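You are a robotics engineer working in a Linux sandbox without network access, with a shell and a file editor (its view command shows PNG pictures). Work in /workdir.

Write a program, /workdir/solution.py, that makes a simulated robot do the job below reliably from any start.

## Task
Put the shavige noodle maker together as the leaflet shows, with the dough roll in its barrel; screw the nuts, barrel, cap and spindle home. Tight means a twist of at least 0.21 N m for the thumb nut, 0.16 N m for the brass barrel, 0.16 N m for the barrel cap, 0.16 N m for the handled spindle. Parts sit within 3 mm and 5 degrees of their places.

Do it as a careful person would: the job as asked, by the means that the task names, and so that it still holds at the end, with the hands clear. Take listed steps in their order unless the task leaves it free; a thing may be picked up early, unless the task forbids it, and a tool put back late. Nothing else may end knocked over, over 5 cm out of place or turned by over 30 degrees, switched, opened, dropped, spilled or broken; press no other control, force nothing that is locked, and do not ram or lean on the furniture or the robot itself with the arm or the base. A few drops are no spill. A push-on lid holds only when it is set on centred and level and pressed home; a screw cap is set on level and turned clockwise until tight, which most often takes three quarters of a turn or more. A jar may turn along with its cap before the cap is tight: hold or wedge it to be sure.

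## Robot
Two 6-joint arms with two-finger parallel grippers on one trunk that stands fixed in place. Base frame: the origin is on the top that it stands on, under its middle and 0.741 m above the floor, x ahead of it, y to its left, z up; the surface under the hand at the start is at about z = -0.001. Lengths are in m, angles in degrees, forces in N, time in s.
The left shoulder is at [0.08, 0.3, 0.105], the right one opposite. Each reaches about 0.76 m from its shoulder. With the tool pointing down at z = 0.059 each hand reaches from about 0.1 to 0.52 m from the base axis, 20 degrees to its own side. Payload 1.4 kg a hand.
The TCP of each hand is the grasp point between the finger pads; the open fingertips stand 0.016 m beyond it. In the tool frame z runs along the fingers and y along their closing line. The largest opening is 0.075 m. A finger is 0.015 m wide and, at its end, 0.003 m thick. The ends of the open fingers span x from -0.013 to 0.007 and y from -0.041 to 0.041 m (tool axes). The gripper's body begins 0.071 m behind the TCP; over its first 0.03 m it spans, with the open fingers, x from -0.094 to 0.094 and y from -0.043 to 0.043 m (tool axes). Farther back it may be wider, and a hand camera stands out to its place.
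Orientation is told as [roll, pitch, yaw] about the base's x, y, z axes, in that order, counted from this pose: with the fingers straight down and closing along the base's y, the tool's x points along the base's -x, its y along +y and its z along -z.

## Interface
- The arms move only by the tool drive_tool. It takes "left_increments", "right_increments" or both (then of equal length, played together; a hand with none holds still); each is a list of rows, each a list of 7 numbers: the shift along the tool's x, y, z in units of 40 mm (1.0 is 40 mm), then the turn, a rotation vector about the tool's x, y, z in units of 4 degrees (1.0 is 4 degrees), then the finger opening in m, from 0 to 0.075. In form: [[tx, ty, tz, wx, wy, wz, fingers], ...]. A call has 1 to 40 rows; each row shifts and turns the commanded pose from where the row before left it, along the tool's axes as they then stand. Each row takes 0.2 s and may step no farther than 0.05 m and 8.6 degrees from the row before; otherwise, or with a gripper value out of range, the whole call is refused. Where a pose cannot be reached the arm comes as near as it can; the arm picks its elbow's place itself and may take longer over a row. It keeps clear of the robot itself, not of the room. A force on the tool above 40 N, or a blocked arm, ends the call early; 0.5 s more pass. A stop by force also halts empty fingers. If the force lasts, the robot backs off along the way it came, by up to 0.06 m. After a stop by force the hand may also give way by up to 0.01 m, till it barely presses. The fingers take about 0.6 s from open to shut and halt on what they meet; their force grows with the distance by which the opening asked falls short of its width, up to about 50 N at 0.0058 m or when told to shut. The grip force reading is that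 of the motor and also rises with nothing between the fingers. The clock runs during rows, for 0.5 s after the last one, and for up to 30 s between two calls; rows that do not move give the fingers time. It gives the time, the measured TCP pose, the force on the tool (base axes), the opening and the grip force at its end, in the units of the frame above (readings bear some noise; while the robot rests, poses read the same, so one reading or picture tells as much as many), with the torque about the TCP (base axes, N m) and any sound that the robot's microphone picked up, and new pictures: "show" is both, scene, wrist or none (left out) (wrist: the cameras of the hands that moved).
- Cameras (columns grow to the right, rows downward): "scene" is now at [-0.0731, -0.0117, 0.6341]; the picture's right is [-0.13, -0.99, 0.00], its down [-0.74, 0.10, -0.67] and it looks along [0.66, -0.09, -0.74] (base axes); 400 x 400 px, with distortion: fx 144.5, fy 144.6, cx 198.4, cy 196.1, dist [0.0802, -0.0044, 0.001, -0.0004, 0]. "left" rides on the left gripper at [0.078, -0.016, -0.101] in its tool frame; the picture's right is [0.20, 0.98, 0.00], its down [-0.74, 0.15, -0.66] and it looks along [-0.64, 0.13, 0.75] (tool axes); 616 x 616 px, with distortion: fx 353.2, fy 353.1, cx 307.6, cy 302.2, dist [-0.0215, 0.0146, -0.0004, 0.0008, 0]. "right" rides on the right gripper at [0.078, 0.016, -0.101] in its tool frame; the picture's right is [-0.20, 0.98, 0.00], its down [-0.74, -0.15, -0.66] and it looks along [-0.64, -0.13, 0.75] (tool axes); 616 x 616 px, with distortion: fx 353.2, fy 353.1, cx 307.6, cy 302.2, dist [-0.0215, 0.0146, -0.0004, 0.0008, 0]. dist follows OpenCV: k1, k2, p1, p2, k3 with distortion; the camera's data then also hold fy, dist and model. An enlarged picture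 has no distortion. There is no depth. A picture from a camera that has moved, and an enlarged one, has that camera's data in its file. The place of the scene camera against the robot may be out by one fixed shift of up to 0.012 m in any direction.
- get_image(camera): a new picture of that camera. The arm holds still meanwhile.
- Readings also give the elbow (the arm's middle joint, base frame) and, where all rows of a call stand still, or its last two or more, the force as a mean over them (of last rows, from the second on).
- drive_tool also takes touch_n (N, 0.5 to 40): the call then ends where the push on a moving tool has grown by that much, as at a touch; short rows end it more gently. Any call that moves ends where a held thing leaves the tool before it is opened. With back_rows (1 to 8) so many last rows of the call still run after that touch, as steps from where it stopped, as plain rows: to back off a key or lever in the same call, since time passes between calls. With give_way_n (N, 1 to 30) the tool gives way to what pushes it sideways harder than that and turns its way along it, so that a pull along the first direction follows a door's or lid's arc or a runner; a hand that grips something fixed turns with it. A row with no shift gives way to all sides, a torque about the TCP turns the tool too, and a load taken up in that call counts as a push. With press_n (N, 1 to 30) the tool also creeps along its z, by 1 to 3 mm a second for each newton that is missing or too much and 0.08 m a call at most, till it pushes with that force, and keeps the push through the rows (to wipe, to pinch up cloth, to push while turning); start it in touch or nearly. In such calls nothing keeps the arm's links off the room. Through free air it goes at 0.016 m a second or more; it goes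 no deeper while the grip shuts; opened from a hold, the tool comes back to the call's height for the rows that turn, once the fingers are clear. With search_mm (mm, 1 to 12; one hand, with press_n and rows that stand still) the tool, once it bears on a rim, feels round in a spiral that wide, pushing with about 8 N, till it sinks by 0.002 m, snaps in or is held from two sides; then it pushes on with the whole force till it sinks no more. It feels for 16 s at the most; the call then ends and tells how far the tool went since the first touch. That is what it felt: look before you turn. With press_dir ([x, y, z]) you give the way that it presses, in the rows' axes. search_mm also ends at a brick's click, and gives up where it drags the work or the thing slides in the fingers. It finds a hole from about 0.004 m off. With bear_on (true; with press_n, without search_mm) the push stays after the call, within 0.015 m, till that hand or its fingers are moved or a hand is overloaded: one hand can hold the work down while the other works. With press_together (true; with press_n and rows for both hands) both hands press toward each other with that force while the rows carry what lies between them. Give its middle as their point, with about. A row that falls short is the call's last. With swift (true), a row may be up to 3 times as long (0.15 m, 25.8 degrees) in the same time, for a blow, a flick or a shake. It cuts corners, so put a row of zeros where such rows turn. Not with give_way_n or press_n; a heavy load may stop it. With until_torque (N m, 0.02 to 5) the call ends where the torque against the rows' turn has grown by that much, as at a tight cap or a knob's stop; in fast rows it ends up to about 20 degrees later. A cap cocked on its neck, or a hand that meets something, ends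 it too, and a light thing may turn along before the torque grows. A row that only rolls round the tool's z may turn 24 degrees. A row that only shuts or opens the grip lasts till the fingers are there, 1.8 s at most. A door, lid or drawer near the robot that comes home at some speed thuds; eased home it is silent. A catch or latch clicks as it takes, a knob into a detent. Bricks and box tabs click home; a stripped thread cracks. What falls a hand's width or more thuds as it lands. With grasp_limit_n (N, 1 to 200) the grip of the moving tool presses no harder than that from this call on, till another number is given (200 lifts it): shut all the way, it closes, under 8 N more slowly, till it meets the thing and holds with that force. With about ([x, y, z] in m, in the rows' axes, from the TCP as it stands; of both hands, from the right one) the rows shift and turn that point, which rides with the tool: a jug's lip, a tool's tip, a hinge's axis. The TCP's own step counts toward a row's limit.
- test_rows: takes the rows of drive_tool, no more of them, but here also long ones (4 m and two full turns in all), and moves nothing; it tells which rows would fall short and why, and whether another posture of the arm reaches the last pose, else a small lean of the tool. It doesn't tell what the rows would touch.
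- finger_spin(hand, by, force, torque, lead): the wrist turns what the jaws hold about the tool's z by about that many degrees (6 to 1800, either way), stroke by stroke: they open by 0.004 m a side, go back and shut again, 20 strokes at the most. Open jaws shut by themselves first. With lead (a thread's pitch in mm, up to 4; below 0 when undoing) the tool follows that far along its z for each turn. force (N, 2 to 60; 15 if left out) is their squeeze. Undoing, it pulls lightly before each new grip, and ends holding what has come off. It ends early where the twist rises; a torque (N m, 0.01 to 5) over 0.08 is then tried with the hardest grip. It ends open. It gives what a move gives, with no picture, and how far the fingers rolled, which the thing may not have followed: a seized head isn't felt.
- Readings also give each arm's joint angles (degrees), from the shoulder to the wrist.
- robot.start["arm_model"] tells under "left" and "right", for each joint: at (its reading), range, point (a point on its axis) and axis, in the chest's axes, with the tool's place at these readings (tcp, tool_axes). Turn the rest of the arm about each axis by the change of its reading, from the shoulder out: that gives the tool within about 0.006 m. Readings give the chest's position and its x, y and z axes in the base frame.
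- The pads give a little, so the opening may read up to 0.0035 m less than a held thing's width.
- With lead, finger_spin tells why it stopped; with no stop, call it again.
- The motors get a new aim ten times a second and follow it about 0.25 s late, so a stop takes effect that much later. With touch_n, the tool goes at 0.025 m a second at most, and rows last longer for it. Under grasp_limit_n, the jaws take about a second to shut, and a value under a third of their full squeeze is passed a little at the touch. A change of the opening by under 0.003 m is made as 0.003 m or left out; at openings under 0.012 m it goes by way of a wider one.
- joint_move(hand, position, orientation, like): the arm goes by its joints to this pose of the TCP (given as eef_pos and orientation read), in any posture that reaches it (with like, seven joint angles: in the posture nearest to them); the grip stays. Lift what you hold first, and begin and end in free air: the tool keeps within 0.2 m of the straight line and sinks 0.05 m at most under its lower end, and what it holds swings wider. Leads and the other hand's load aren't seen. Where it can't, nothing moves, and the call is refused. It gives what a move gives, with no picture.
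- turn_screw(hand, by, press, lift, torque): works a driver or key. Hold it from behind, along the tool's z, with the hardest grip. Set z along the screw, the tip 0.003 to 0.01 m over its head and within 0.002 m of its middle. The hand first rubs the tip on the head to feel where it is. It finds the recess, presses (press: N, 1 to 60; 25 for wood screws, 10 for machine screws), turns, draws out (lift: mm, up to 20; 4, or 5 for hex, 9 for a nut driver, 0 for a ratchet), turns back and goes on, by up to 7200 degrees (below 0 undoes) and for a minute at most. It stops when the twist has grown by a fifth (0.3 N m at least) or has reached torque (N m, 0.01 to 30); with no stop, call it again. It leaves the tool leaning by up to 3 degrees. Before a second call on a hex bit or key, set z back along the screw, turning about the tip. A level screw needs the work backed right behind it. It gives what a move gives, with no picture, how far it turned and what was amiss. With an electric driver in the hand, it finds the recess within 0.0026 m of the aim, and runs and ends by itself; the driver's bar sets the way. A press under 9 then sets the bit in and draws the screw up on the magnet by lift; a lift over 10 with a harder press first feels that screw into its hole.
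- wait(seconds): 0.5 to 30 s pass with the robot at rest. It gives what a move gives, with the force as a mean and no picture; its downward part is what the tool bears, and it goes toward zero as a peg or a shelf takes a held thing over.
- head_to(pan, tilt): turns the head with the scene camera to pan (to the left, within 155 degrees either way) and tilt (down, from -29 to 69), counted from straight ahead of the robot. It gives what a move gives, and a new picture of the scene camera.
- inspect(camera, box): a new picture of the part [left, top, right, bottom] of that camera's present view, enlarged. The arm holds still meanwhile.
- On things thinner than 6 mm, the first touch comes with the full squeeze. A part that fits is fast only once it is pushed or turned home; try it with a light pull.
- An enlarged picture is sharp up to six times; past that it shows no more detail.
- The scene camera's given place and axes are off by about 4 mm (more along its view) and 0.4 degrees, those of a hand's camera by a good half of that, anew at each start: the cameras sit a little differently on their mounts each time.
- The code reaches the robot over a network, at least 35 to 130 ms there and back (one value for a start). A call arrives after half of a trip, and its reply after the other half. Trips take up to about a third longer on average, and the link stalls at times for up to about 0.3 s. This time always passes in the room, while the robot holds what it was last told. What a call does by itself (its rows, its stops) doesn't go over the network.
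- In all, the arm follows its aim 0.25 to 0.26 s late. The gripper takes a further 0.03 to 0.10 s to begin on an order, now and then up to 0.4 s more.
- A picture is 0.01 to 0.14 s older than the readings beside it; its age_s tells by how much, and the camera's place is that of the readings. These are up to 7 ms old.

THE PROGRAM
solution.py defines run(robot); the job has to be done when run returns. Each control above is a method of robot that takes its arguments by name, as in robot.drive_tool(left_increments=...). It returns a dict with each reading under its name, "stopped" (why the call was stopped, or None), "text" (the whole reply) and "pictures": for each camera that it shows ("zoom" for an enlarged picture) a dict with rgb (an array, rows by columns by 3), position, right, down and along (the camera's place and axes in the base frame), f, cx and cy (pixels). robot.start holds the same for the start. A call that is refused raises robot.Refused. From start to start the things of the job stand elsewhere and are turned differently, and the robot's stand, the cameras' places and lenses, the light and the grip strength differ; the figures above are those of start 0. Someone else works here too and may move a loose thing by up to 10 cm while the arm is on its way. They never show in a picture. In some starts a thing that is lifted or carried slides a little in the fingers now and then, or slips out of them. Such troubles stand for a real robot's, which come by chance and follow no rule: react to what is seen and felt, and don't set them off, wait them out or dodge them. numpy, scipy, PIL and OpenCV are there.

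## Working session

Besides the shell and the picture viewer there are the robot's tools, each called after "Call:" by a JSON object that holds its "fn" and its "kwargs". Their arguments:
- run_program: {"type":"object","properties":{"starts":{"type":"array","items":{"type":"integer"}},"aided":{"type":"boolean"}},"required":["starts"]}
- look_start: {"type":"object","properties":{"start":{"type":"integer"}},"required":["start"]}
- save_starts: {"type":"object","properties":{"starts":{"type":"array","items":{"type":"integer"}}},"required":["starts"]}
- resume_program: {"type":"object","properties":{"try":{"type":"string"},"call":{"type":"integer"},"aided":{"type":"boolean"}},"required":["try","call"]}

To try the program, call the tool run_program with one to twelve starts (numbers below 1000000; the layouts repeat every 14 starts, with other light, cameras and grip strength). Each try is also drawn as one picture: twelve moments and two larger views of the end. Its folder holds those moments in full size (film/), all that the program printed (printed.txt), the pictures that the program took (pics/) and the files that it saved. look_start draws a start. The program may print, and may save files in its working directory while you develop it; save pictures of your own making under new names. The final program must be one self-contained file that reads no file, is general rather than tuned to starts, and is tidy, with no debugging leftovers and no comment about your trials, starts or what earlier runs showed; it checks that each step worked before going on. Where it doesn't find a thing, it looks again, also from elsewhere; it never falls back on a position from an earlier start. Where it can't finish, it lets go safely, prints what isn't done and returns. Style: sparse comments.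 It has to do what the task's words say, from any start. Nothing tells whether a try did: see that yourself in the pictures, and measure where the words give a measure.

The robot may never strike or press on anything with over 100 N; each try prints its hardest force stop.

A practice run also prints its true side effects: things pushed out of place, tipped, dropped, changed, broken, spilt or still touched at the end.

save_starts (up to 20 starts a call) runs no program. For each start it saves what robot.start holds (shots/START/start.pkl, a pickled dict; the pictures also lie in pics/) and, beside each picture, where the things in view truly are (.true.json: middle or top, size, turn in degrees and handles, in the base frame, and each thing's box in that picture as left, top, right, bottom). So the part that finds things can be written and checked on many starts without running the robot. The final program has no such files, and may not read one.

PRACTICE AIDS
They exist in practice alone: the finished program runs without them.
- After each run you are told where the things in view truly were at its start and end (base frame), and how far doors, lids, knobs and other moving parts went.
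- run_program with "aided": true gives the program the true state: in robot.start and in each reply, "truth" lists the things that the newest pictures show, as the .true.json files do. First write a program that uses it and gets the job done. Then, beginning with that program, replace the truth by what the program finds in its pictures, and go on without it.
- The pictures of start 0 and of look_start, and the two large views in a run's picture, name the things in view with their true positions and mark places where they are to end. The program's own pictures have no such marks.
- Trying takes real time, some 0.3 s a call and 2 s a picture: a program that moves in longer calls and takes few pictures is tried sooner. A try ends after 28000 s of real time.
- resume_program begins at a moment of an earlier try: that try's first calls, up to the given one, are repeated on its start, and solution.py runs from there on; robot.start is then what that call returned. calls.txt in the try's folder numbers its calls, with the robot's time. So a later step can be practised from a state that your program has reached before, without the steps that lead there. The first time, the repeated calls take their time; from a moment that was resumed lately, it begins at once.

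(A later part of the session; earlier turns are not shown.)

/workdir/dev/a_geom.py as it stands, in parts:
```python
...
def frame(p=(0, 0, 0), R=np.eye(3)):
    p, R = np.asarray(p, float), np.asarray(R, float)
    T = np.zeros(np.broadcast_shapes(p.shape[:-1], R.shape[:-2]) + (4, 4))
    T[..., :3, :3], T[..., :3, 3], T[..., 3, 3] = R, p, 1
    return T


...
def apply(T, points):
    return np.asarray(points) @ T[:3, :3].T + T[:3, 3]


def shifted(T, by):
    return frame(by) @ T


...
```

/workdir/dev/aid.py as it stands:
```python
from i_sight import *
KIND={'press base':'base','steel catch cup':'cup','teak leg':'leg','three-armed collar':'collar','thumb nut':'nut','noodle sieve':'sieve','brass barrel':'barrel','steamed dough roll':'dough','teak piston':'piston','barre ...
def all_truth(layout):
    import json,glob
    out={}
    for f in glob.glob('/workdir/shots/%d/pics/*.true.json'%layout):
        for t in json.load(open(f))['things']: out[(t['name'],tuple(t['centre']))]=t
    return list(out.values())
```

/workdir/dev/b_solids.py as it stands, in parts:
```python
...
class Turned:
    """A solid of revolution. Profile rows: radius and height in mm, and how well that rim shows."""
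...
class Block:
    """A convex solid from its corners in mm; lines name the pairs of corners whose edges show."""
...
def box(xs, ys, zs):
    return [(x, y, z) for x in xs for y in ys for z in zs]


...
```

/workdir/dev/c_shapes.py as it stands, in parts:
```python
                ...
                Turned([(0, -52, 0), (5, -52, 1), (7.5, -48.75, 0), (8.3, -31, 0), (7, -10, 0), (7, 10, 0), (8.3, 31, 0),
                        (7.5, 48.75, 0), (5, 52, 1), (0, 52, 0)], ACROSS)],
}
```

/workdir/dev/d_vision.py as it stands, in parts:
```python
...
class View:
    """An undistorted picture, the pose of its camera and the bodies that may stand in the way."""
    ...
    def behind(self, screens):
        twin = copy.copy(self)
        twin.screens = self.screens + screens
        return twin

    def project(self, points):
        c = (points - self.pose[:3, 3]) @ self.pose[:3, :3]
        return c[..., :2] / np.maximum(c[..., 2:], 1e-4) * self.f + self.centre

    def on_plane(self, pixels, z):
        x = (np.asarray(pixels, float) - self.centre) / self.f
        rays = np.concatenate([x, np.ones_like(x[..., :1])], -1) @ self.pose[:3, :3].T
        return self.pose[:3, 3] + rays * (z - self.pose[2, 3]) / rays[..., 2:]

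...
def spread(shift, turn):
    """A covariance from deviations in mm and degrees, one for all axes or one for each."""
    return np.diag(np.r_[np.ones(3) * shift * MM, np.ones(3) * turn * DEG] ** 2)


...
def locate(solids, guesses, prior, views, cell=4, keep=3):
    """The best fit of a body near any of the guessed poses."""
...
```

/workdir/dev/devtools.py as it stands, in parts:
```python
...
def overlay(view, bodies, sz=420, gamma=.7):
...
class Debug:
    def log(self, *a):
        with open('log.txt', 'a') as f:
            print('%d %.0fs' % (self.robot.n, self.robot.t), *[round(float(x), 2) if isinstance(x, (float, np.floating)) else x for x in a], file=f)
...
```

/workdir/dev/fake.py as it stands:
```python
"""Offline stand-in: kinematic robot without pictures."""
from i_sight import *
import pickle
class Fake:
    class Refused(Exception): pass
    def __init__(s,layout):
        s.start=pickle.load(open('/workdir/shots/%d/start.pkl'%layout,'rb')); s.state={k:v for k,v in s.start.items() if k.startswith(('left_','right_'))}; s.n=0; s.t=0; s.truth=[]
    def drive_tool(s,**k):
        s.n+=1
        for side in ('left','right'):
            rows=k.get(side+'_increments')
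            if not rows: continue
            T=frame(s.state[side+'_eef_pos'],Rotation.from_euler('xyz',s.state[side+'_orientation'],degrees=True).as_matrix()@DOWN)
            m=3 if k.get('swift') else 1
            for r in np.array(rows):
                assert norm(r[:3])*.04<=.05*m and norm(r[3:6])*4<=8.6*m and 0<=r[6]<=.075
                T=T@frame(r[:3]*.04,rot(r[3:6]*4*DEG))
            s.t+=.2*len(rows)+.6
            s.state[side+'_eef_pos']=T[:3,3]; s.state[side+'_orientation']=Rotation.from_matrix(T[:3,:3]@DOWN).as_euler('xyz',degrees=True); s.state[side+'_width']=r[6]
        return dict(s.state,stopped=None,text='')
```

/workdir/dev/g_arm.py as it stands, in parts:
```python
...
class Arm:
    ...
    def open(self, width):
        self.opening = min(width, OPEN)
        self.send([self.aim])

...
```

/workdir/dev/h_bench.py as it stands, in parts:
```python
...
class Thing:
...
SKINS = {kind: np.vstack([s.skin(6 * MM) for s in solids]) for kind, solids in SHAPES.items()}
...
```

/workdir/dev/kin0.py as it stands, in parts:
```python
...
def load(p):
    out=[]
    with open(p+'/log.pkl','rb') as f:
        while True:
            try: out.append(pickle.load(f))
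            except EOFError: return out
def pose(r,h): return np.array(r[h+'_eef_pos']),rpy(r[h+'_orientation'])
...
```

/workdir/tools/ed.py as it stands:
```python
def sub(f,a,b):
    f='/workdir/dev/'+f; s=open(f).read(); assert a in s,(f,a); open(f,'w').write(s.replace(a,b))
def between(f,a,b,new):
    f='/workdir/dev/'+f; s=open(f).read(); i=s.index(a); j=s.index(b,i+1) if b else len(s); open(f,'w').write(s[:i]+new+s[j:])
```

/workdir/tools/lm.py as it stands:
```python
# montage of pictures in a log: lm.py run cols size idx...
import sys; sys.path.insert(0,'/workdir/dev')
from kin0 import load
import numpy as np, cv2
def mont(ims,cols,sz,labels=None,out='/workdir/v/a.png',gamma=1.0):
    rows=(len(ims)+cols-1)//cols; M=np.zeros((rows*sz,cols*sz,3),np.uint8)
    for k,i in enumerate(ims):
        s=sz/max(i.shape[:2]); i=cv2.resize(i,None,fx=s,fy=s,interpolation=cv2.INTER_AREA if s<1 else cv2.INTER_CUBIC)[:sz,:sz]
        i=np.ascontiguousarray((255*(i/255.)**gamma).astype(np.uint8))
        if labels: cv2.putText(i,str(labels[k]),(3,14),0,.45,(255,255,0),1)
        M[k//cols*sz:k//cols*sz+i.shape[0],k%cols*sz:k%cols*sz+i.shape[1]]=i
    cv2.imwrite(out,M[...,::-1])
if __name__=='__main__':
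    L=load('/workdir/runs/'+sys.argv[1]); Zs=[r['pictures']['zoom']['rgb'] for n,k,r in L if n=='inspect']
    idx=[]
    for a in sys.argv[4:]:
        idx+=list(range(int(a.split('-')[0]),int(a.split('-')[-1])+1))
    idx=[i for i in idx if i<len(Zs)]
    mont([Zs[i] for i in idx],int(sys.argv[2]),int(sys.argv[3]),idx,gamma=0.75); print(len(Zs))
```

View /workdir/v/a.png

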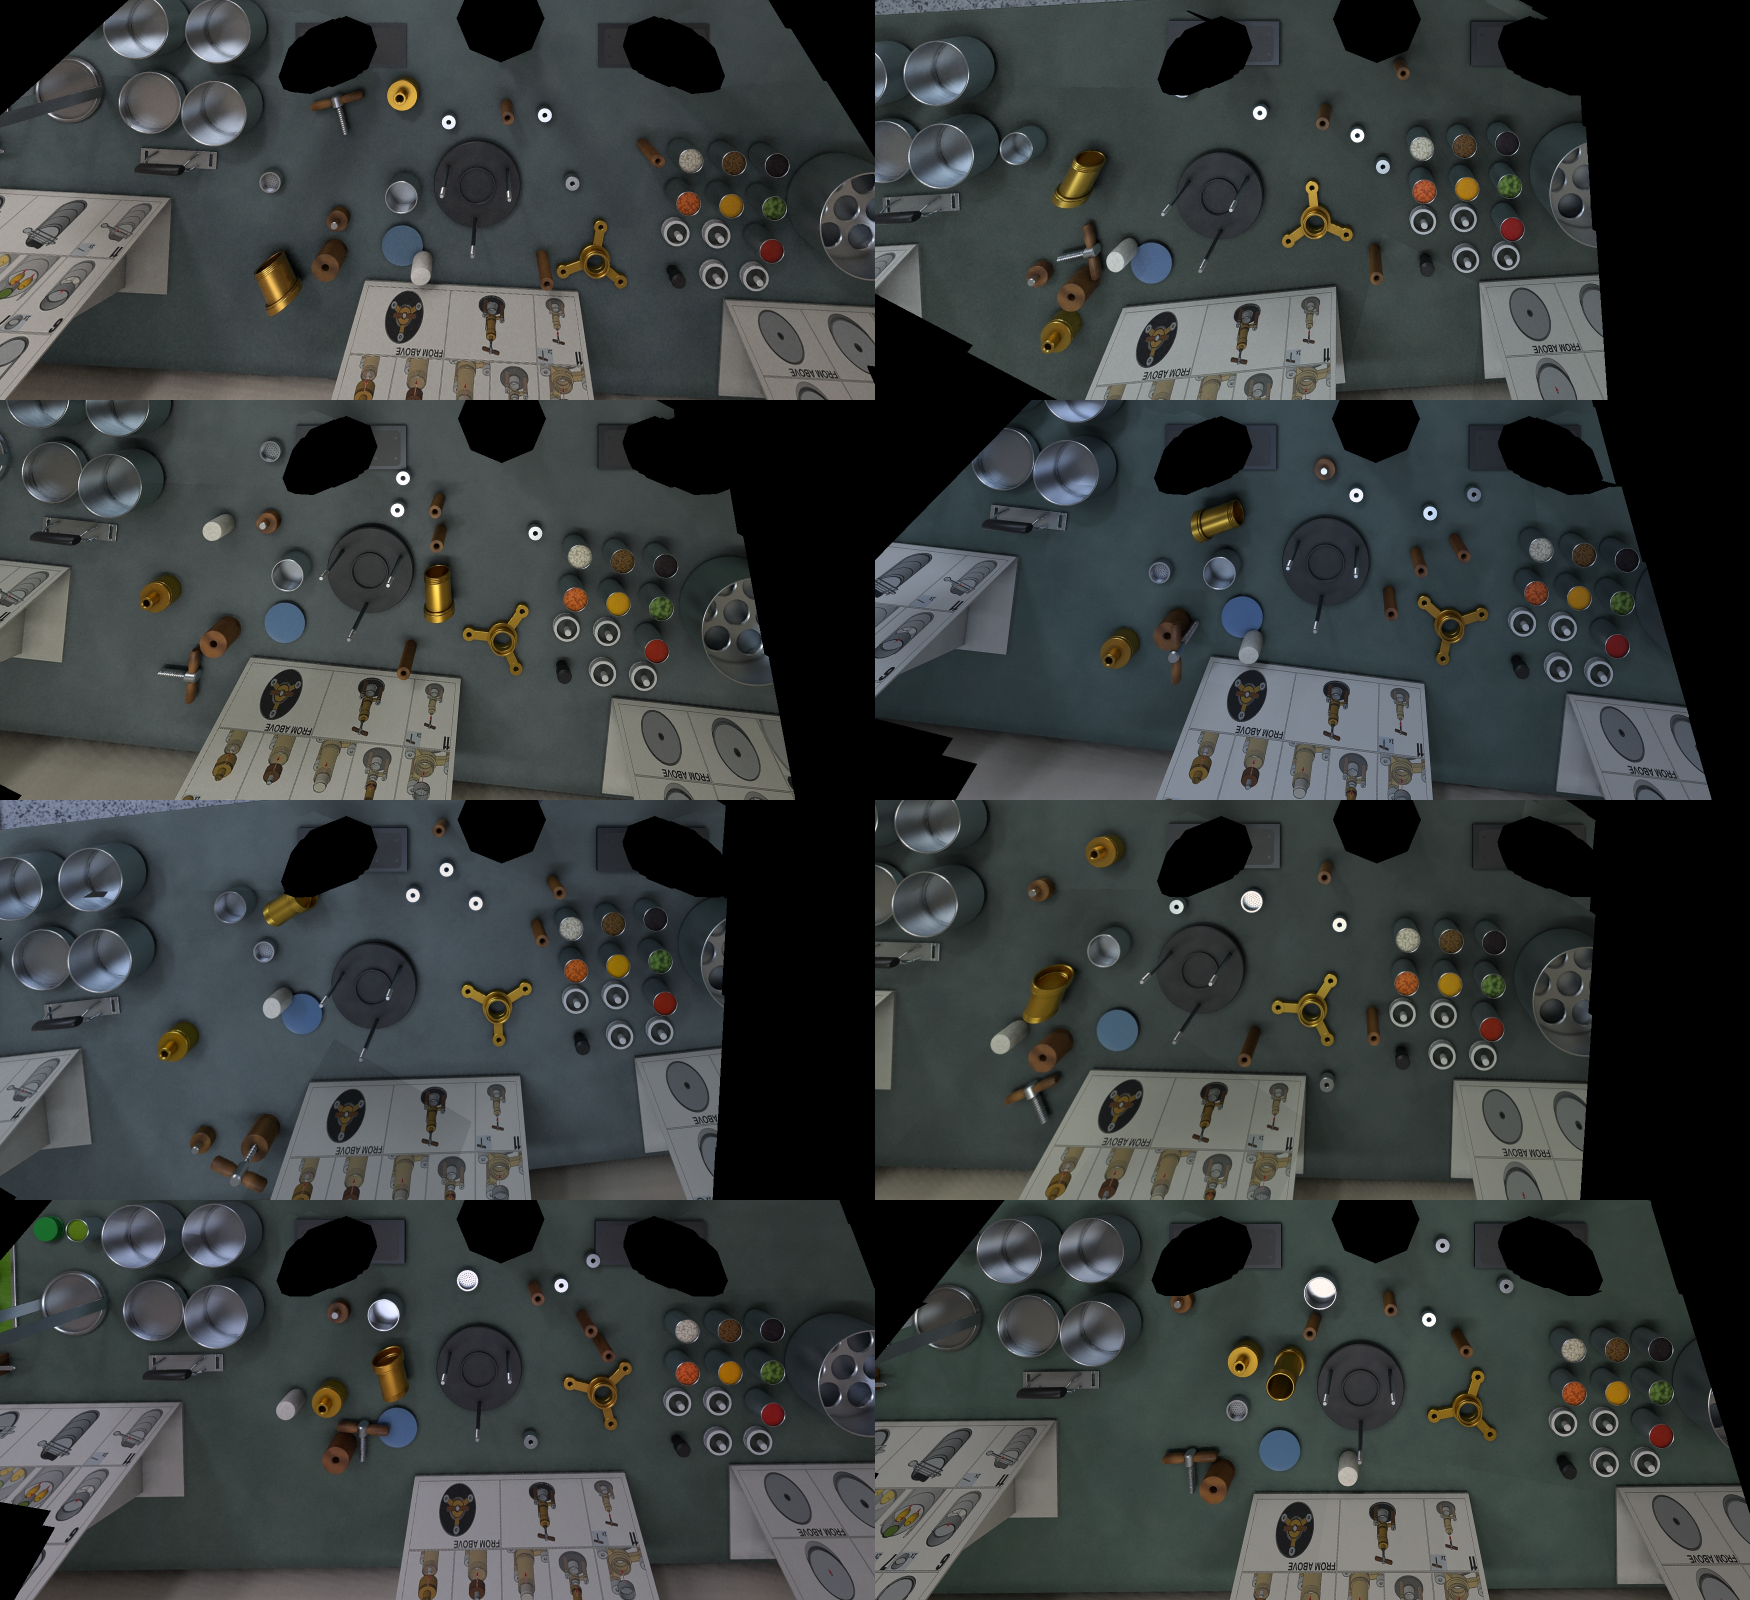

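View /workdir/v/b.png

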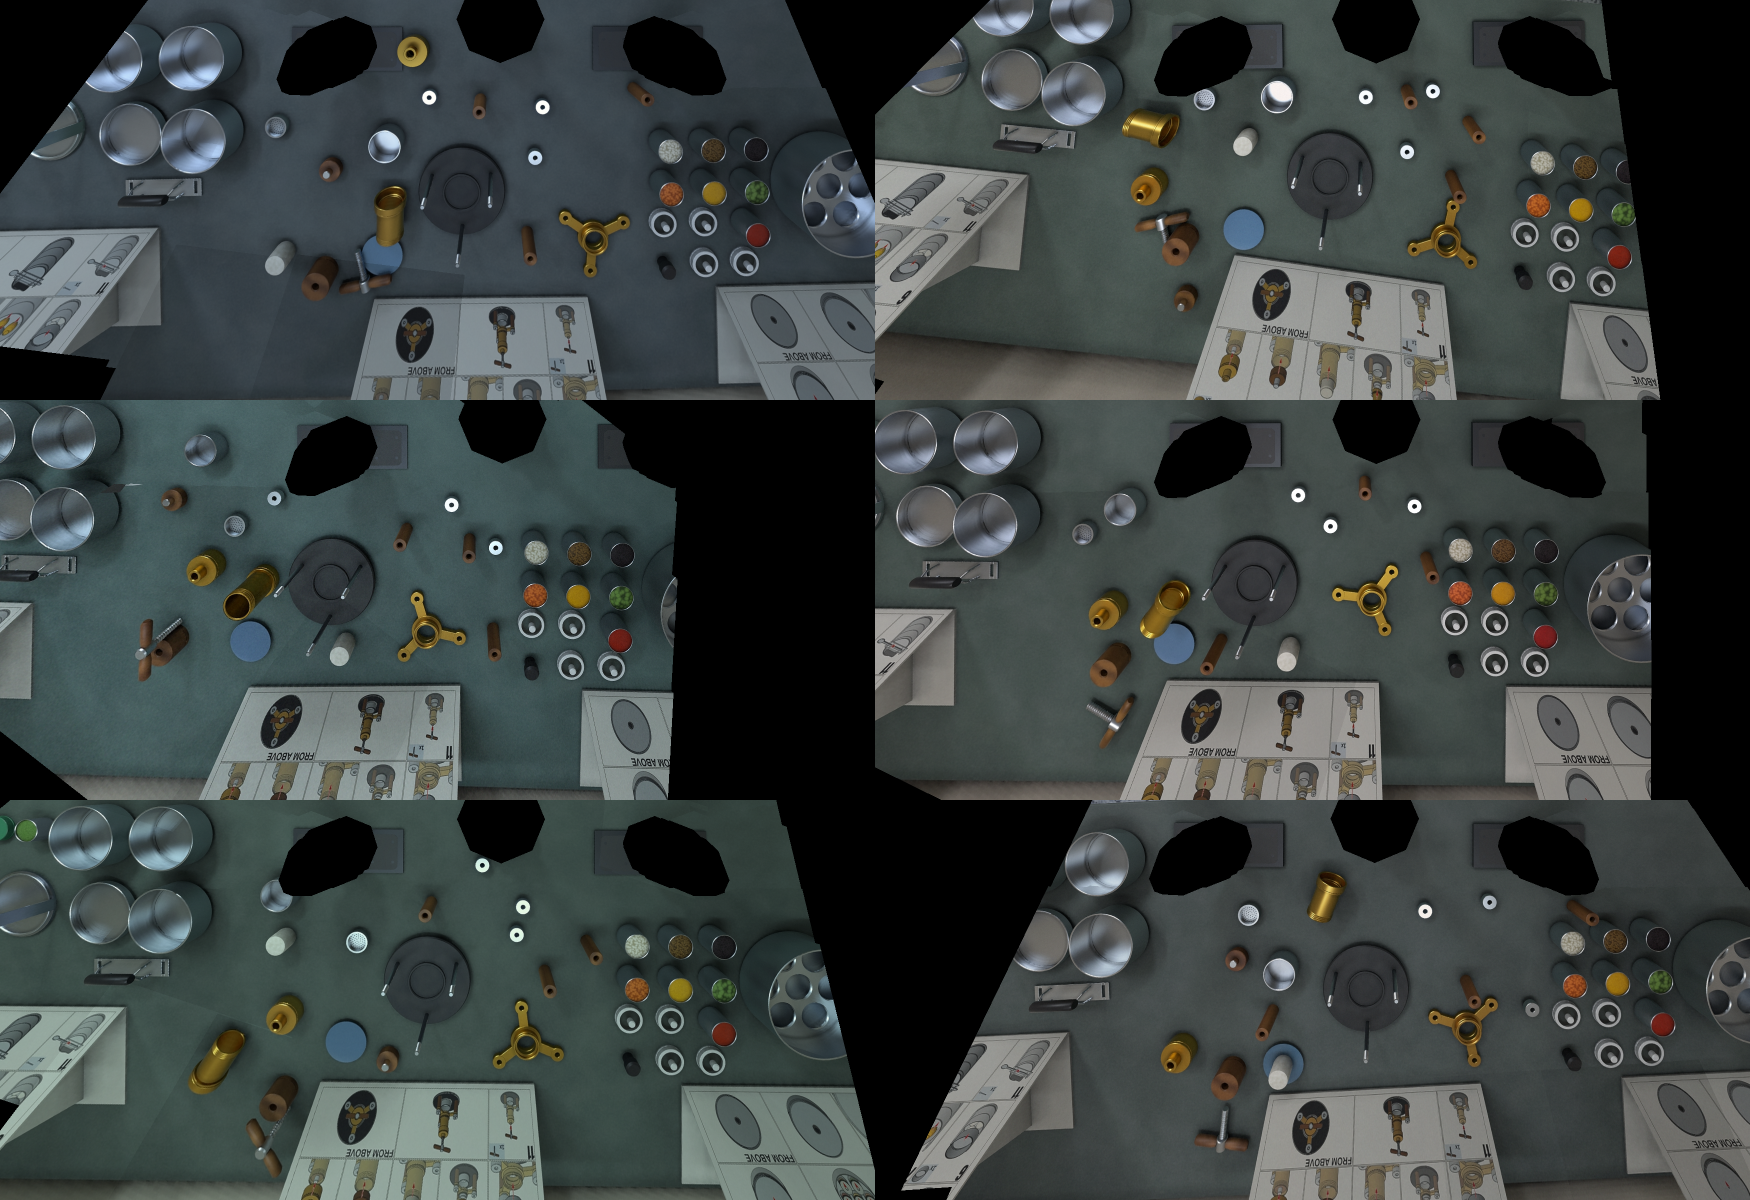

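```bash
cd /workdir && cat > dev/offl.py <<'E'
from j_survey import *
from devtools import *
from fake import Fake
from aid import *
import glob
def plan(l):
    d=glob.glob('/workdir/runs/03[01]_start%d'%l)[0]; f,c,p,v=pickle.load(open(d+'/over.pkl','rb')); rgb=cv2.imread(d+'/over.png')[...,::-1].copy()
    return View(rgb,f,c,p,valid=np.unpackbits(v).reshape(800,2000)>0)
E
cat > /tmp/c.py <<'E'
import sys; sys.path.insert(0,'/workdir/dev')
from offl import *
st={}
for l in range(14):
    v=plan(l); L=np.log(cv2.GaussianBlur(v.rgb.astype(np.float32),(0,0),1.2)+6); tab=np.median(L[v.valid],0)
    f=lambda c:(c[0]-c[2],c[0]-c[1],c.mean()-tab.mean())
    st.setdefault('table',[]).append(f(tab))
    for t in all_truth(l):
        k=KIND.get(t['name'],t['name'])
        if k in SHAPES or 'saucer' in k:
            P=np.array(t['centre'])+np.array(box((-8,0,8),(-8,0,8),(t['size'][2]*450 if k in('nut','cup','sieve') else 0,)))*MM
            if k=='base': P[:,2]=.008
            u=v.project(P).astype(int)
            if v.valid[u[:,1],u[:,0]].all(): st.setdefault(k,[]).append(f(np.median(L[u[:,1],u[:,0]],0)))
for k,a in st.items():
    a=np.array(a); print(k,'R-B',np.percentile(a[:,0],[0,50,100]),'R-G',np.percentile(a[:,1],[0,50,100]),'ratio',np.percentile(a[:,1]/a[:,0],[0,50,100]),'lum',np.percentile(a[:,2],[0,50,100]))
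for t in all_truth(6):
    if t['name'] not in KIND: print(t['name'],t['centre'],t['size'])
v=plan(2); cv2.imwrite('v/a.png',np.hstack([cv2.resize((255*(plan(l).rgb[20:220,700:900,::-1]/255)**.6).astype(np.uint8),None,fx=2.5,fy=2.5) for l in (2,8)]+[cv2.resize((255*(plan(6).rgb[380:580,650:850,::-1]/255)**.6).astype(np.uint8),None,fx=2.5,fy=2.5)]))
E
python /tmp/c.py
```

```text
table R-B [-0.27 -0.1  -0.05] R-G [-0.24 -0.12 -0.07] ratio [0.63 1.28 1.94] lum [0. 0. 0.]
cup R-B [-0.27 -0.13  0.06] R-G [-0.13 -0.05  0.03] ratio [0.24 0.52 1.21] lum [0.02 0.48 1.29]
leg R-B [0.18 0.63 1.02] R-G [-0.04  0.27  0.44] ratio [-0.24  0.39  0.69] lum [-0.95 -0.49 -0.18]
collar R-B [-0.13  0.83  1.25] R-G [-0.25  0.2   0.39] ratio [-0.06  0.28  2.21] lum [-0.88 -0.35  0.22]
sieve R-B [-0.22 -0.05  0.06] R-G [-0.15 -0.04  0.03] ratio [-12.09   0.35   1.36] lum [0.26 0.43 1.3 ]
dough R-B [-0.11  0.02  0.07] R-G [-0.12 -0.02  0.03] ratio [-0.35  0.53  6.82] lum [0.17 0.42 0.9 ]
piston R-B [0.28 0.54 0.8 ] R-G [0.17 0.28 0.33] ratio [0.29 0.47 0.73] lum [-0.39 -0.1   0.15]
nut R-B [-0.32 -0.06  0.07] R-G [-0.28 -0.03  0.02] ratio [-2.6   0.56  1.81] lum [-0.25  0.72  1.3 ]
barrel R-B [0.89 1.09 1.36] R-G [0.06 0.21 0.33] ratio [0.05 0.18 0.28] lum [-0.8   0.06  0.47]
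cap R-B [0.97 1.7  2.23] R-G [0.18 0.34 0.5 ] ratio [0.12 0.19 0.28] lum [-0.59 -0.24  0.09]
spindle R-B [-0.49 -0.08  0.55] R-G [-0.28 -0.07  0.21] ratio [0.04 0.98 3.67] lum [-0.52 -0.1   0.19]
holder R-B [0.66 0.67 1.06] R-G [0.34 0.41 0.42] ratio [0.38 0.52 0.63] lum [-0.8  -0.02  0.01]
window cup lid [0.377, 0.356, 0.001] [0.052, 0.051, 0.02]
```

View /workdir/v/a.png

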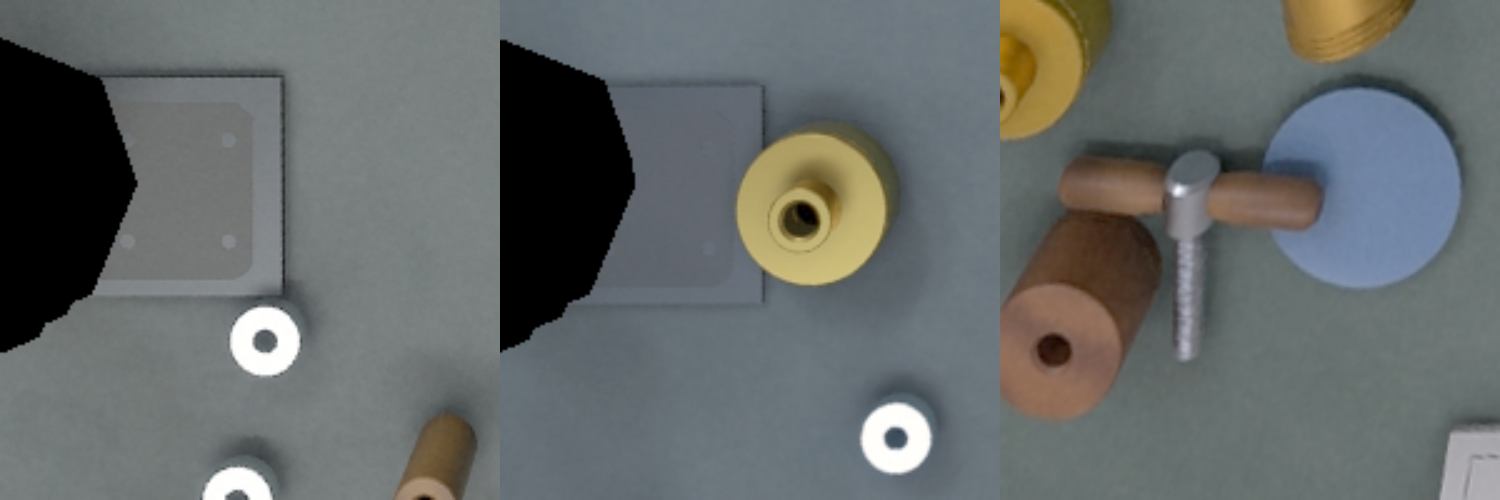

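```bash
cd /workdir && python - <<'E'
import sys; sys.path.insert(0,'tools')
from ed import *
sub('c_shapes.py','''ACROSS)],
}''','''ACROSS)],
    "saucer": [Turned([(0, 0, 0), (40, 0, .3), (40, 4, 1), (0, 4, 0)], flank=0)],
    "plate": [Block(box((-42, 42), (-107, 107), (-10, 4))), Block(box((-36, 36), (-100, 100), (0, 20)))],
}''')
E
cat > dev/j_find.py <<'E'
from i_sight import *

# How many there are, their colour and the share of the part that shows it; large things come first.
LOOKS = {"base": (1, "dark", 0.5), "collar": (1, "warm", 0.7), "barrel": (1, "warm", 0.7), "cap": (1, "warm", 0.7),
         "holder": (1, "warm", 0.7), "spindle": (1, "warm", 0.4), "piston": (1, "warm", 0.6), "leg": (3, "warm", 0.6),
         "dough": (1, "pale", 0.5), "saucer": (1, "blue", 0.3), "cup": (1, "pale", 0.3), "sieve": (1, "pale", 0.3),
         "nut": (3, "pale", 0.2)}


def rests(kind, tumbled):
    """The poses in which a part stays on a level top: as laid out, or all that it may fall into."""
    skin = SKINS[kind]
    flat, poses = skin[:, 1:], [np.eye(4)]
    for tilt in np.arange(30, 91 if kind in ("leg", "dough") else 181, 0.5) * DEG:
        R = rot(X * tilt)
        poses.append(frame(-Z * (flat @ R[2, 1:]).min(), R))
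    heights = np.array([apply(T, skin.mean(0))[2] for T in poses])
    steady = [k for k in range(2, len(poses)) if heights[k] <= heights[max(k - 16, 1):k + 17].min()]
    if not tumbled:
        steady = [k for k in steady if kind in ("barrel", "spindle") and abs(poses[k][2, 2]) < 0.3]
    poses = [poses[k] for k in [0] + steady if kind != "collar" or abs(poses[k][2, 2]) > 0.9]
    turns = [range(0, 360, 15) if abs(T[2, 2]) < 0.99 else
             {"base": range(0, 120, 6), "collar": range(0, 120, 8), "spindle": range(0, 180, 12)}.get(kind, [0])
             for T in poses]
    return [[frame(R=rot(Z * yaw * DEG)) @ T for yaw in yaws] for T, yaws in zip(poses, turns)]


class Plan(View):
    """Pictures taken from one place, redrawn as if the camera looked straight down, a millimetre to the pixel."""

    CORNER = np.array([-0.03, -1.0])
    SIZE = (800, 2000)

    def __init__(self, eye, table):
        self.table, self.pose = table, frame(eye, np.array([Y, X, -Z]).T)
        self.f, self.centre = (eye[2] - table) / MM, (eye[:2] - self.CORNER)[::-1] / MM
        self.rgb, self.valid = np.zeros(self.SIZE + (3,), np.uint8), np.zeros(self.SIZE, bool)

    def paste(self, view, clear):
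        square = np.float32([(0, 0), (1, 0), (1, 1), (0, 1)]) * 20 + len(view.rgb) / 2
        warp = cv2.getPerspectiveTransform(square, np.float32(self.project(view.on_plane(square, self.table))))
        inside = cv2.warpPerspective(np.full(view.rgb.shape[:2], 255, np.uint8), warp, self.SIZE[::-1]) == 255
        new = inside & clear & ~self.valid
        ahead = self.on_plane(np.argwhere(new)[:, ::-1], self.table) - view.pose[:3, 3]
        new[new] = ahead @ view.pose[:3, 2] > 0
        self.rgb[new], self.valid[new] = cv2.warpPerspective(view.rgb, warp, self.SIZE[::-1])[new], True

    def finish(self):
        """Sort the pixels by how they differ from the bare table around them."""
        View.__init__(self, self.rgb, self.f, self.centre, self.pose, valid=ndimage.binary_erosion(self.valid, None, 3))
        tones = cv2.transform(np.log(cv2.GaussianBlur(np.float32(self.rgb), (0, 0), 1.0) + 6),
                              np.array([(1 / 3, 1 / 3, 1 / 3), (1, 0, -1), (0.5, -1, 0.5)]))
        tones -= np.median(tones[::4, ::4][self.valid[::4, ::4]], 0)
        for blur, limit in ((20, 0.4), (8, 0.2)):
            bare = np.float32(self.valid & (abs(tones) < (limit, 0.15, 0.08)).all(2))[::4, ::4]
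            ground = cv2.GaussianBlur(tones[::4, ::4] * bare[..., None], (0, 0), blur)
            tones -= cv2.resize(ground / (cv2.GaussianBlur(bare, (0, 0), blur)[..., None] + 0.02), self.SIZE[::-1])
        light, warmth, tint = np.moveaxis(tones * self.valid[..., None], 2, 0)
        self.colours = {"warm": warmth > 0.42, "blue": warmth < -0.22, "pale": (light > 0.12) & (warmth < 0.42),
                        "dark": (light - 2 * abs(tint) < -0.15) & (abs(warmth) < 0.3)}
        self.covered = (light > 0.25) | (light < -0.8) | (abs(warmth) > 0.25) | (abs(tint) > 0.2)
        return self

    def at(self, mask, points):
        u, v = np.moveaxis(np.round(self.project(points)).astype(int), -1, 0)
        return mask[np.clip(v, 0, self.SIZE[0] - 1), np.clip(u, 0, self.SIZE[1] - 1)]

    def silhouette(self, things, margin):
        mask = np.zeros(self.SIZE, np.uint8)
        for thing in things:
            for solid in thing.solids:
                rim = cv2.convexHull(np.int32(self.project(apply(thing.pose, solid.skin(4 * MM)))))
                cv2.polylines(cv2.fillConvexPoly(mask, rim, 1), [rim], True, 1, 2 * margin)
        return mask > 0

    def candidates(self, kind, known, tumbled):
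        """Fits of that kind of thing wherever its colour shows, the best first."""
        _, colour, share = LOOKS[kind]
        sample, free = Thing(kind, np.eye(4)), ~self.silhouette([t for t in known if t.kind not in FLAT], 3)
        mask, size = self.colours[colour] & free, min(sample.reach / MM, 90 if kind == "base" else 35) / 8
        near, wide = (cv2.GaussianBlur(np.float32(mask[::4, ::4]), (0, 0), s) for s in (size, 2.5 * size))
        peaks = np.argwhere((near - wide == ndimage.maximum_filter(near - wide, int(3 * size))) & (near - wide > 0.1))
        fits, eye = [], self.pose[:3, 3]
        for family in rests(kind, tumbled):
            slack = 0.2 * sample.reach / MM + 2
            prior = spread((slack, slack, 2), (1, 1, 6 * (len(family) > 1)))
            for peak in peaks:
                spot = self.on_plane(4 * peak[::-1], self.table + apply(family[0], sample.skin.mean(0))[2])
                view = self.behind([(t.solids, t.pose) for t in known if t.kind not in FLAT
                                    and norm(t.centre - spot) < 0.12 and norm(t.centre - eye) < norm(spot - eye)])
                guesses = [shifted(T, spot - apply(T, sample.skin.mean(0))) for T in family]
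                fit = locate(sample.solids, guesses, prior, [view], 2)
                skin = apply(fit.pose, sample.skin)
                shown = self.at(mask, skin).sum() / max(self.at(self.valid & free, skin).sum(), 0.5 * len(skin))
                fit.score *= min(1, shown / share) * min(1, fit.seen / 0.6) * (1 if family[0][2, 2] > 0.9 else 0.92)
                fits.append(fit)
        return sorted(fits, key=lambda fit: -fit.score)


FLAT = ("plate", "saucer")
E
cat > dev/offl.py <<'E'
from j_find import *
from devtools import *
from fake import Fake
from aid import *
import glob
def plan(l):
    d=glob.glob('/workdir/runs/03[01]_start%d'%l)[0]; f,c,p,v=pickle.load(open(d+'/over.pkl','rb')); P=Plan(p[:3,3],-.004); P.rgb=cv2.imread(d+'/over.png')[...,::-1].copy()
    P.valid=np.unpackbits(v).reshape(800,2000)>0
    return P.finish()
E
cat > /tmp/d.py <<'E'
import sys; sys.path.insert(0,'/workdir/dev')
from offl import *
cv2.setNumThreads(1)
if sys.argv[1]=='0':
  for k in LOOKS: print(k,[(round(np.arccos(f[0][2,2])/DEG),len(f)) for f in rests(k,True)],[(round(np.arccos(f[0][2,2])/DEG),len(f)) for f in rests(k,False)])
for l in map(int,sys.argv[1:]):
    t0=time.time(); v=plan(l); known=[]; out=[]; tr=all_truth(l)
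    for k,(n,_,_) in LOOKS.items():
        c=v.candidates(k,known,False); got=[]
        for f in c:
            th=Thing(k,f.pose)
            if all(norm(th.centre-g.centre)>.02 for g,_ in got): got.append((th,f.score))
            if len(got)>n: break
        s=k+':'
        for i,(th,sc) in enumerate(got):
            d=min([norm(np.array(t['centre'])-th.centre) for t in tr if KIND.get(t['name'])==k]+[9])
            s+=' %s%.2f%s'%('|' if i==n else '',sc,'?' if d==9 else '*' if d<.015 else '')
            if i<n and sc>.45: known.append(th)
        out.append(s)
    print(l,'%.0fs'%(time.time()-t0),'  '.join(out),flush=True); pickle.dump([(t.kind,t.pose) for t in known],open('/tmp/found%d.pkl'%l,'wb'))
E
export OMP_NUM_THREADS=1 OPENBLAS_NUM_THREADS=1; python /tmp/d.py 0 1 2 3 4 5 6 > /tmp/o1 & python /tmp/d.py 7 8 9 10 11 12 13 > /tmp/o2; wait; cat /tmp/o1 /tmp/o2
```

```text
base [(0, 20), (106, 24), (180, 20)] [(0, 20)]
collar [(0, 15), (180, 15)] [(0, 15)]
barrel [(0, 1), (94, 24), (180, 1)] [(0, 1), (94, 24)]
cap [(0, 1), (96, 24), (136, 24), (180, 1)] [(0, 1)]
holder [(0, 1), (90, 24), (180, 1)] [(0, 1)]
spindle [(0, 15), (86, 24), (180, 15)] [(0, 15), (86, 24)]
piston [(0, 1), (98, 24), (142, 24), (180, 1)] [(0, 1)]
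leg [(0, 1), (90, 24)] [(0, 1)]
dough [(0, 1), (90, 24)] [(0, 1)]
saucer [(0, 1), (180, 1)] [(0, 1)]
cup [(0, 1), (90, 24), (180, 1)] [(0, 1)]
sieve [(0, 1), (180, 1)] [(0, 1)]
nut [(0, 1), (47, 24), (90, 24), (180, 1)] [(0, 1)]
0 27s base: 0.79? |0.19?  collar: 0.80 |0.21  barrel: 0.71* |0.30  cap: 0.83* |0.33  holder: 0.87? |0.27?  spindle: 0.63* |0.62  piston: 0.82* |0.55  leg: 0.85* 0.84* 0.81* |0.45  dough: 0.82* |0.52  saucer: 0.80?  cup: 0.80* |0.44  sieve: 0.86* |0.72  nut: 0.93* 0.93* 0.89* |0.48
1 18s base: 0.65? |0.15?  collar: 0.80* |0.22  barrel: 0.78* |0.31  cap: 0.75* |0.28  holder: 0.80? |0.29?  spindle: 0.61* |0.39  piston: 0.78* |0.61  leg: 0.87* 0.84* 0.79* |0.37  dough: 0.77* |0.49  saucer: 0.83?  cup: 0.80* |0.48  sieve: 0.70 |0.69  nut: 0.94* 0.94* 0.94* |0.44
2 22s base: 0.82? |0.23?  collar: 0.83 |0.24  barrel: 0.82* |0.39  cap: 0.85* |0.27  holder: 0.91? |0.30?  spindle: 0.58* |0.43  piston: 0.85* |0.58  leg: 0.92* 0.90* 0.84* |0.37  dough: 0.87* |0.49  saucer: 0.91? |0.17?  cup: 0.85* |0.43  sieve: 0.83* |0.71  nut: 0.96* 0.94* 0.94* |0.45
3 24s base: 0.81? |0.27?  collar: 0.84* |0.17  barrel: 0.76* |0.35  cap: 0.81* |0.41  holder: 0.71? |0.31?  spindle: 0.49 |0.40  piston: 0.88* |0.58  leg: 0.90* 0.90* 0.88* |0.35  dough: 0.84 |0.51  saucer: 0.80?  cup: 0.81* |0.50  sieve: 0.84* |0.75  nut: 0.95* 0.92* 0.92* |0.49
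4 23s base: 0.80? |0.23?  collar: 0.81* |0.17  barrel: 0.57* |0.37  cap: 0.80* |0.27  holder: 0.75? |0.31?  spindle: 0.76* |0.39  piston: 0.79* |0.54  leg: 0.89* 0.86* 0.85* |0.34  dough: 0.66 |0.66*  saucer: 0.72?  cup: 0.67* |0.47  sieve: 0.87* |0.67  nut: 0.92* 0.91* 0.91* |0.49
5 20s base: 0.66? |0.16?  collar: 0.78 |0.20  barrel: 0.73* |0.30  cap: 0.78* |0.32  holder: 0.85? |0.32?  spindle: 0.61* |0.49  piston: 0.77* |0.56  leg: 0.89* 0.88* 0.88* |0.36  dough: 0.82* |0.61  saucer: 0.89?  cup: 0.80* |0.50  sieve: 0.79* |0.70  nut: 0.92* 0.90* 0.82* |0.51
6 30s base: 0.82? |0.17?  collar: 0.81 |0.23  barrel: 0.67* |0.44  cap: 0.80* |0.30  holder: 0.87* |0.28  spindle: 0.58* |0.44  piston: 0.86* |0.56  leg: 0.85* 0.83* 0.82* |0.38  dough: 0.87* |0.77  saucer: 0.83? |0.43?  cup: 0.82* |0.43  sieve: 0.81* |0.68  nut: 0.93* 0.93* 0.84* |0.51
7 25s base: 0.82? |0.27?  collar: 0.83* |0.31  barrel: 0.84* |0.40  cap: 0.86* |0.32  holder: 0.87* |0.28  spindle: 0.64* |0.52  piston: 0.87? |0.67?  leg: 0.91* 0.91* 0.89* |0.30  dough: 0.87* |0.54  saucer: 0.91?  cup: 0.82* |0.48  sieve: 0.87* |0.73  nut: 0.94* 0.93* 0.92* |0.52
8 21s base: 0.83? |0.19?  collar: 0.81* |0.22  barrel: 0.74* |0.33*  cap: 0.84* |0.31  holder: 0.88? |0.29?  spindle: 0.60 |0.60*  piston: 0.88* |0.53  leg: 0.89* 0.89* 0.87* |0.31  dough: 0.81* |0.57  saucer: 0.78?  cup: 0.82* |0.51  sieve: 0.80? |0.68?  nut: 0.92* 0.92* 0.92* |0.51
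9 22s base: 0.79? |0.20?  collar: 0.80 |0.17  barrel: 0.70* |0.34  cap: 0.81* |0.33  holder: 0.85? |0.27?  spindle: 0.67* |0.43  piston: 0.84* |0.54  leg: 0.89* 0.87* 0.86* |0.33  dough: 0.91* |0.64  saucer: 0.92? |0.20?  cup: 0.82* |0.45  sieve: 0.89? |0.69?  nut: 0.94* 0.93* 0.93* |0.50
10 22s base: 0.81? |0.24?  collar: 0.81* |0.25  barrel: 0.87* |0.27  cap: 0.78* |0.29  holder: 0.73? |0.31?  spindle: 0.77* |0.49  piston: 0.84* |0.55  leg: 0.89* 0.88* 0.86* |0.30  dough: 0.83* |0.50  saucer: 0.90?  cup: 0.68* |0.48  sieve: 0.85* |0.69  nut: 0.94* 0.93* 0.93* |0.46
11 23s base: 0.83? |0.17?  collar: 0.82 |0.26  barrel: 0.72* |0.44  cap: 0.84* |0.29  holder: 0.91? |0.29?  spindle: 0.58* |0.52  piston: 0.65? |0.50?  leg: 0.91* 0.88* 0.87* |0.36  dough: 0.84* |0.58  saucer: 0.91?  cup: 0.77* |0.46  sieve: 0.81* |0.70  nut: 0.95* 0.94* 0.94* |0.48
12 22s base: 0.83? |0.23?  collar: 0.81 |0.24  barrel: 0.78 |0.48  cap: 0.84* |0.34  holder: 0.88? |0.33?  spindle: 0.74 |0.45  piston: 0.84 |0.51  leg: 0.90 0.89 0.84 |0.39  dough: 0.87* |0.57  saucer: 0.91? |0.39?  cup: 0.75? |0.48?  sieve: 0.81* |0.71  nut: 0.96* 0.93 0.93 |0.49
13 22s base: 0.82? |0.21?  collar: 0.82* |0.18  barrel: 0.68* |0.27  cap: 0.84* |0.31  holder: 0.91* |0.27  spindle: 0.51 |0.50*  piston: 0.87* |0.57  leg: 0.90* 0.88* 0.88 |0.28  dough: 0.83* |0.52  saucer: 0.77?  cup: 0.80* |0.46  sieve: 0.84* |0.68  nut: 0.92* 0.92* 0.87* |0.55
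```

```bash
cd /workdir && cat > /tmp/e.py <<'E'
import sys; sys.path.insert(0,'/workdir/dev'); sys.path.insert(0,'/workdir/tools')
from offl import *
from lm import mont
ims=[];lab=[]
for l in range(14):
    v=plan(l)
    for k,T in pickle.load(open('/tmp/found%d.pkl'%l,'rb')):
        if k in sys.argv[1:]:
            u=v.project(Thing(k,T).centre).astype(int); a,b=max(u[0]-80,0),max(u[1]-80,0)
            w=View(np.pad(v.rgb,((0,200),(0,0),(0,0)))[b:b+160,a:a+160],v.f,v.centre-(a,b),v.pose); w=View(cv2.resize(w.rgb,None,fx=2,fy=2),w.f*2,w.centre*2+.5,w.pose)
            ims.append(overlay(w,[(SHAPES[k],T)],320)); lab.append(str(l))
mont(ims,5,320,lab)
E
python /tmp/e.py spindle
```

```text
(no output)
```

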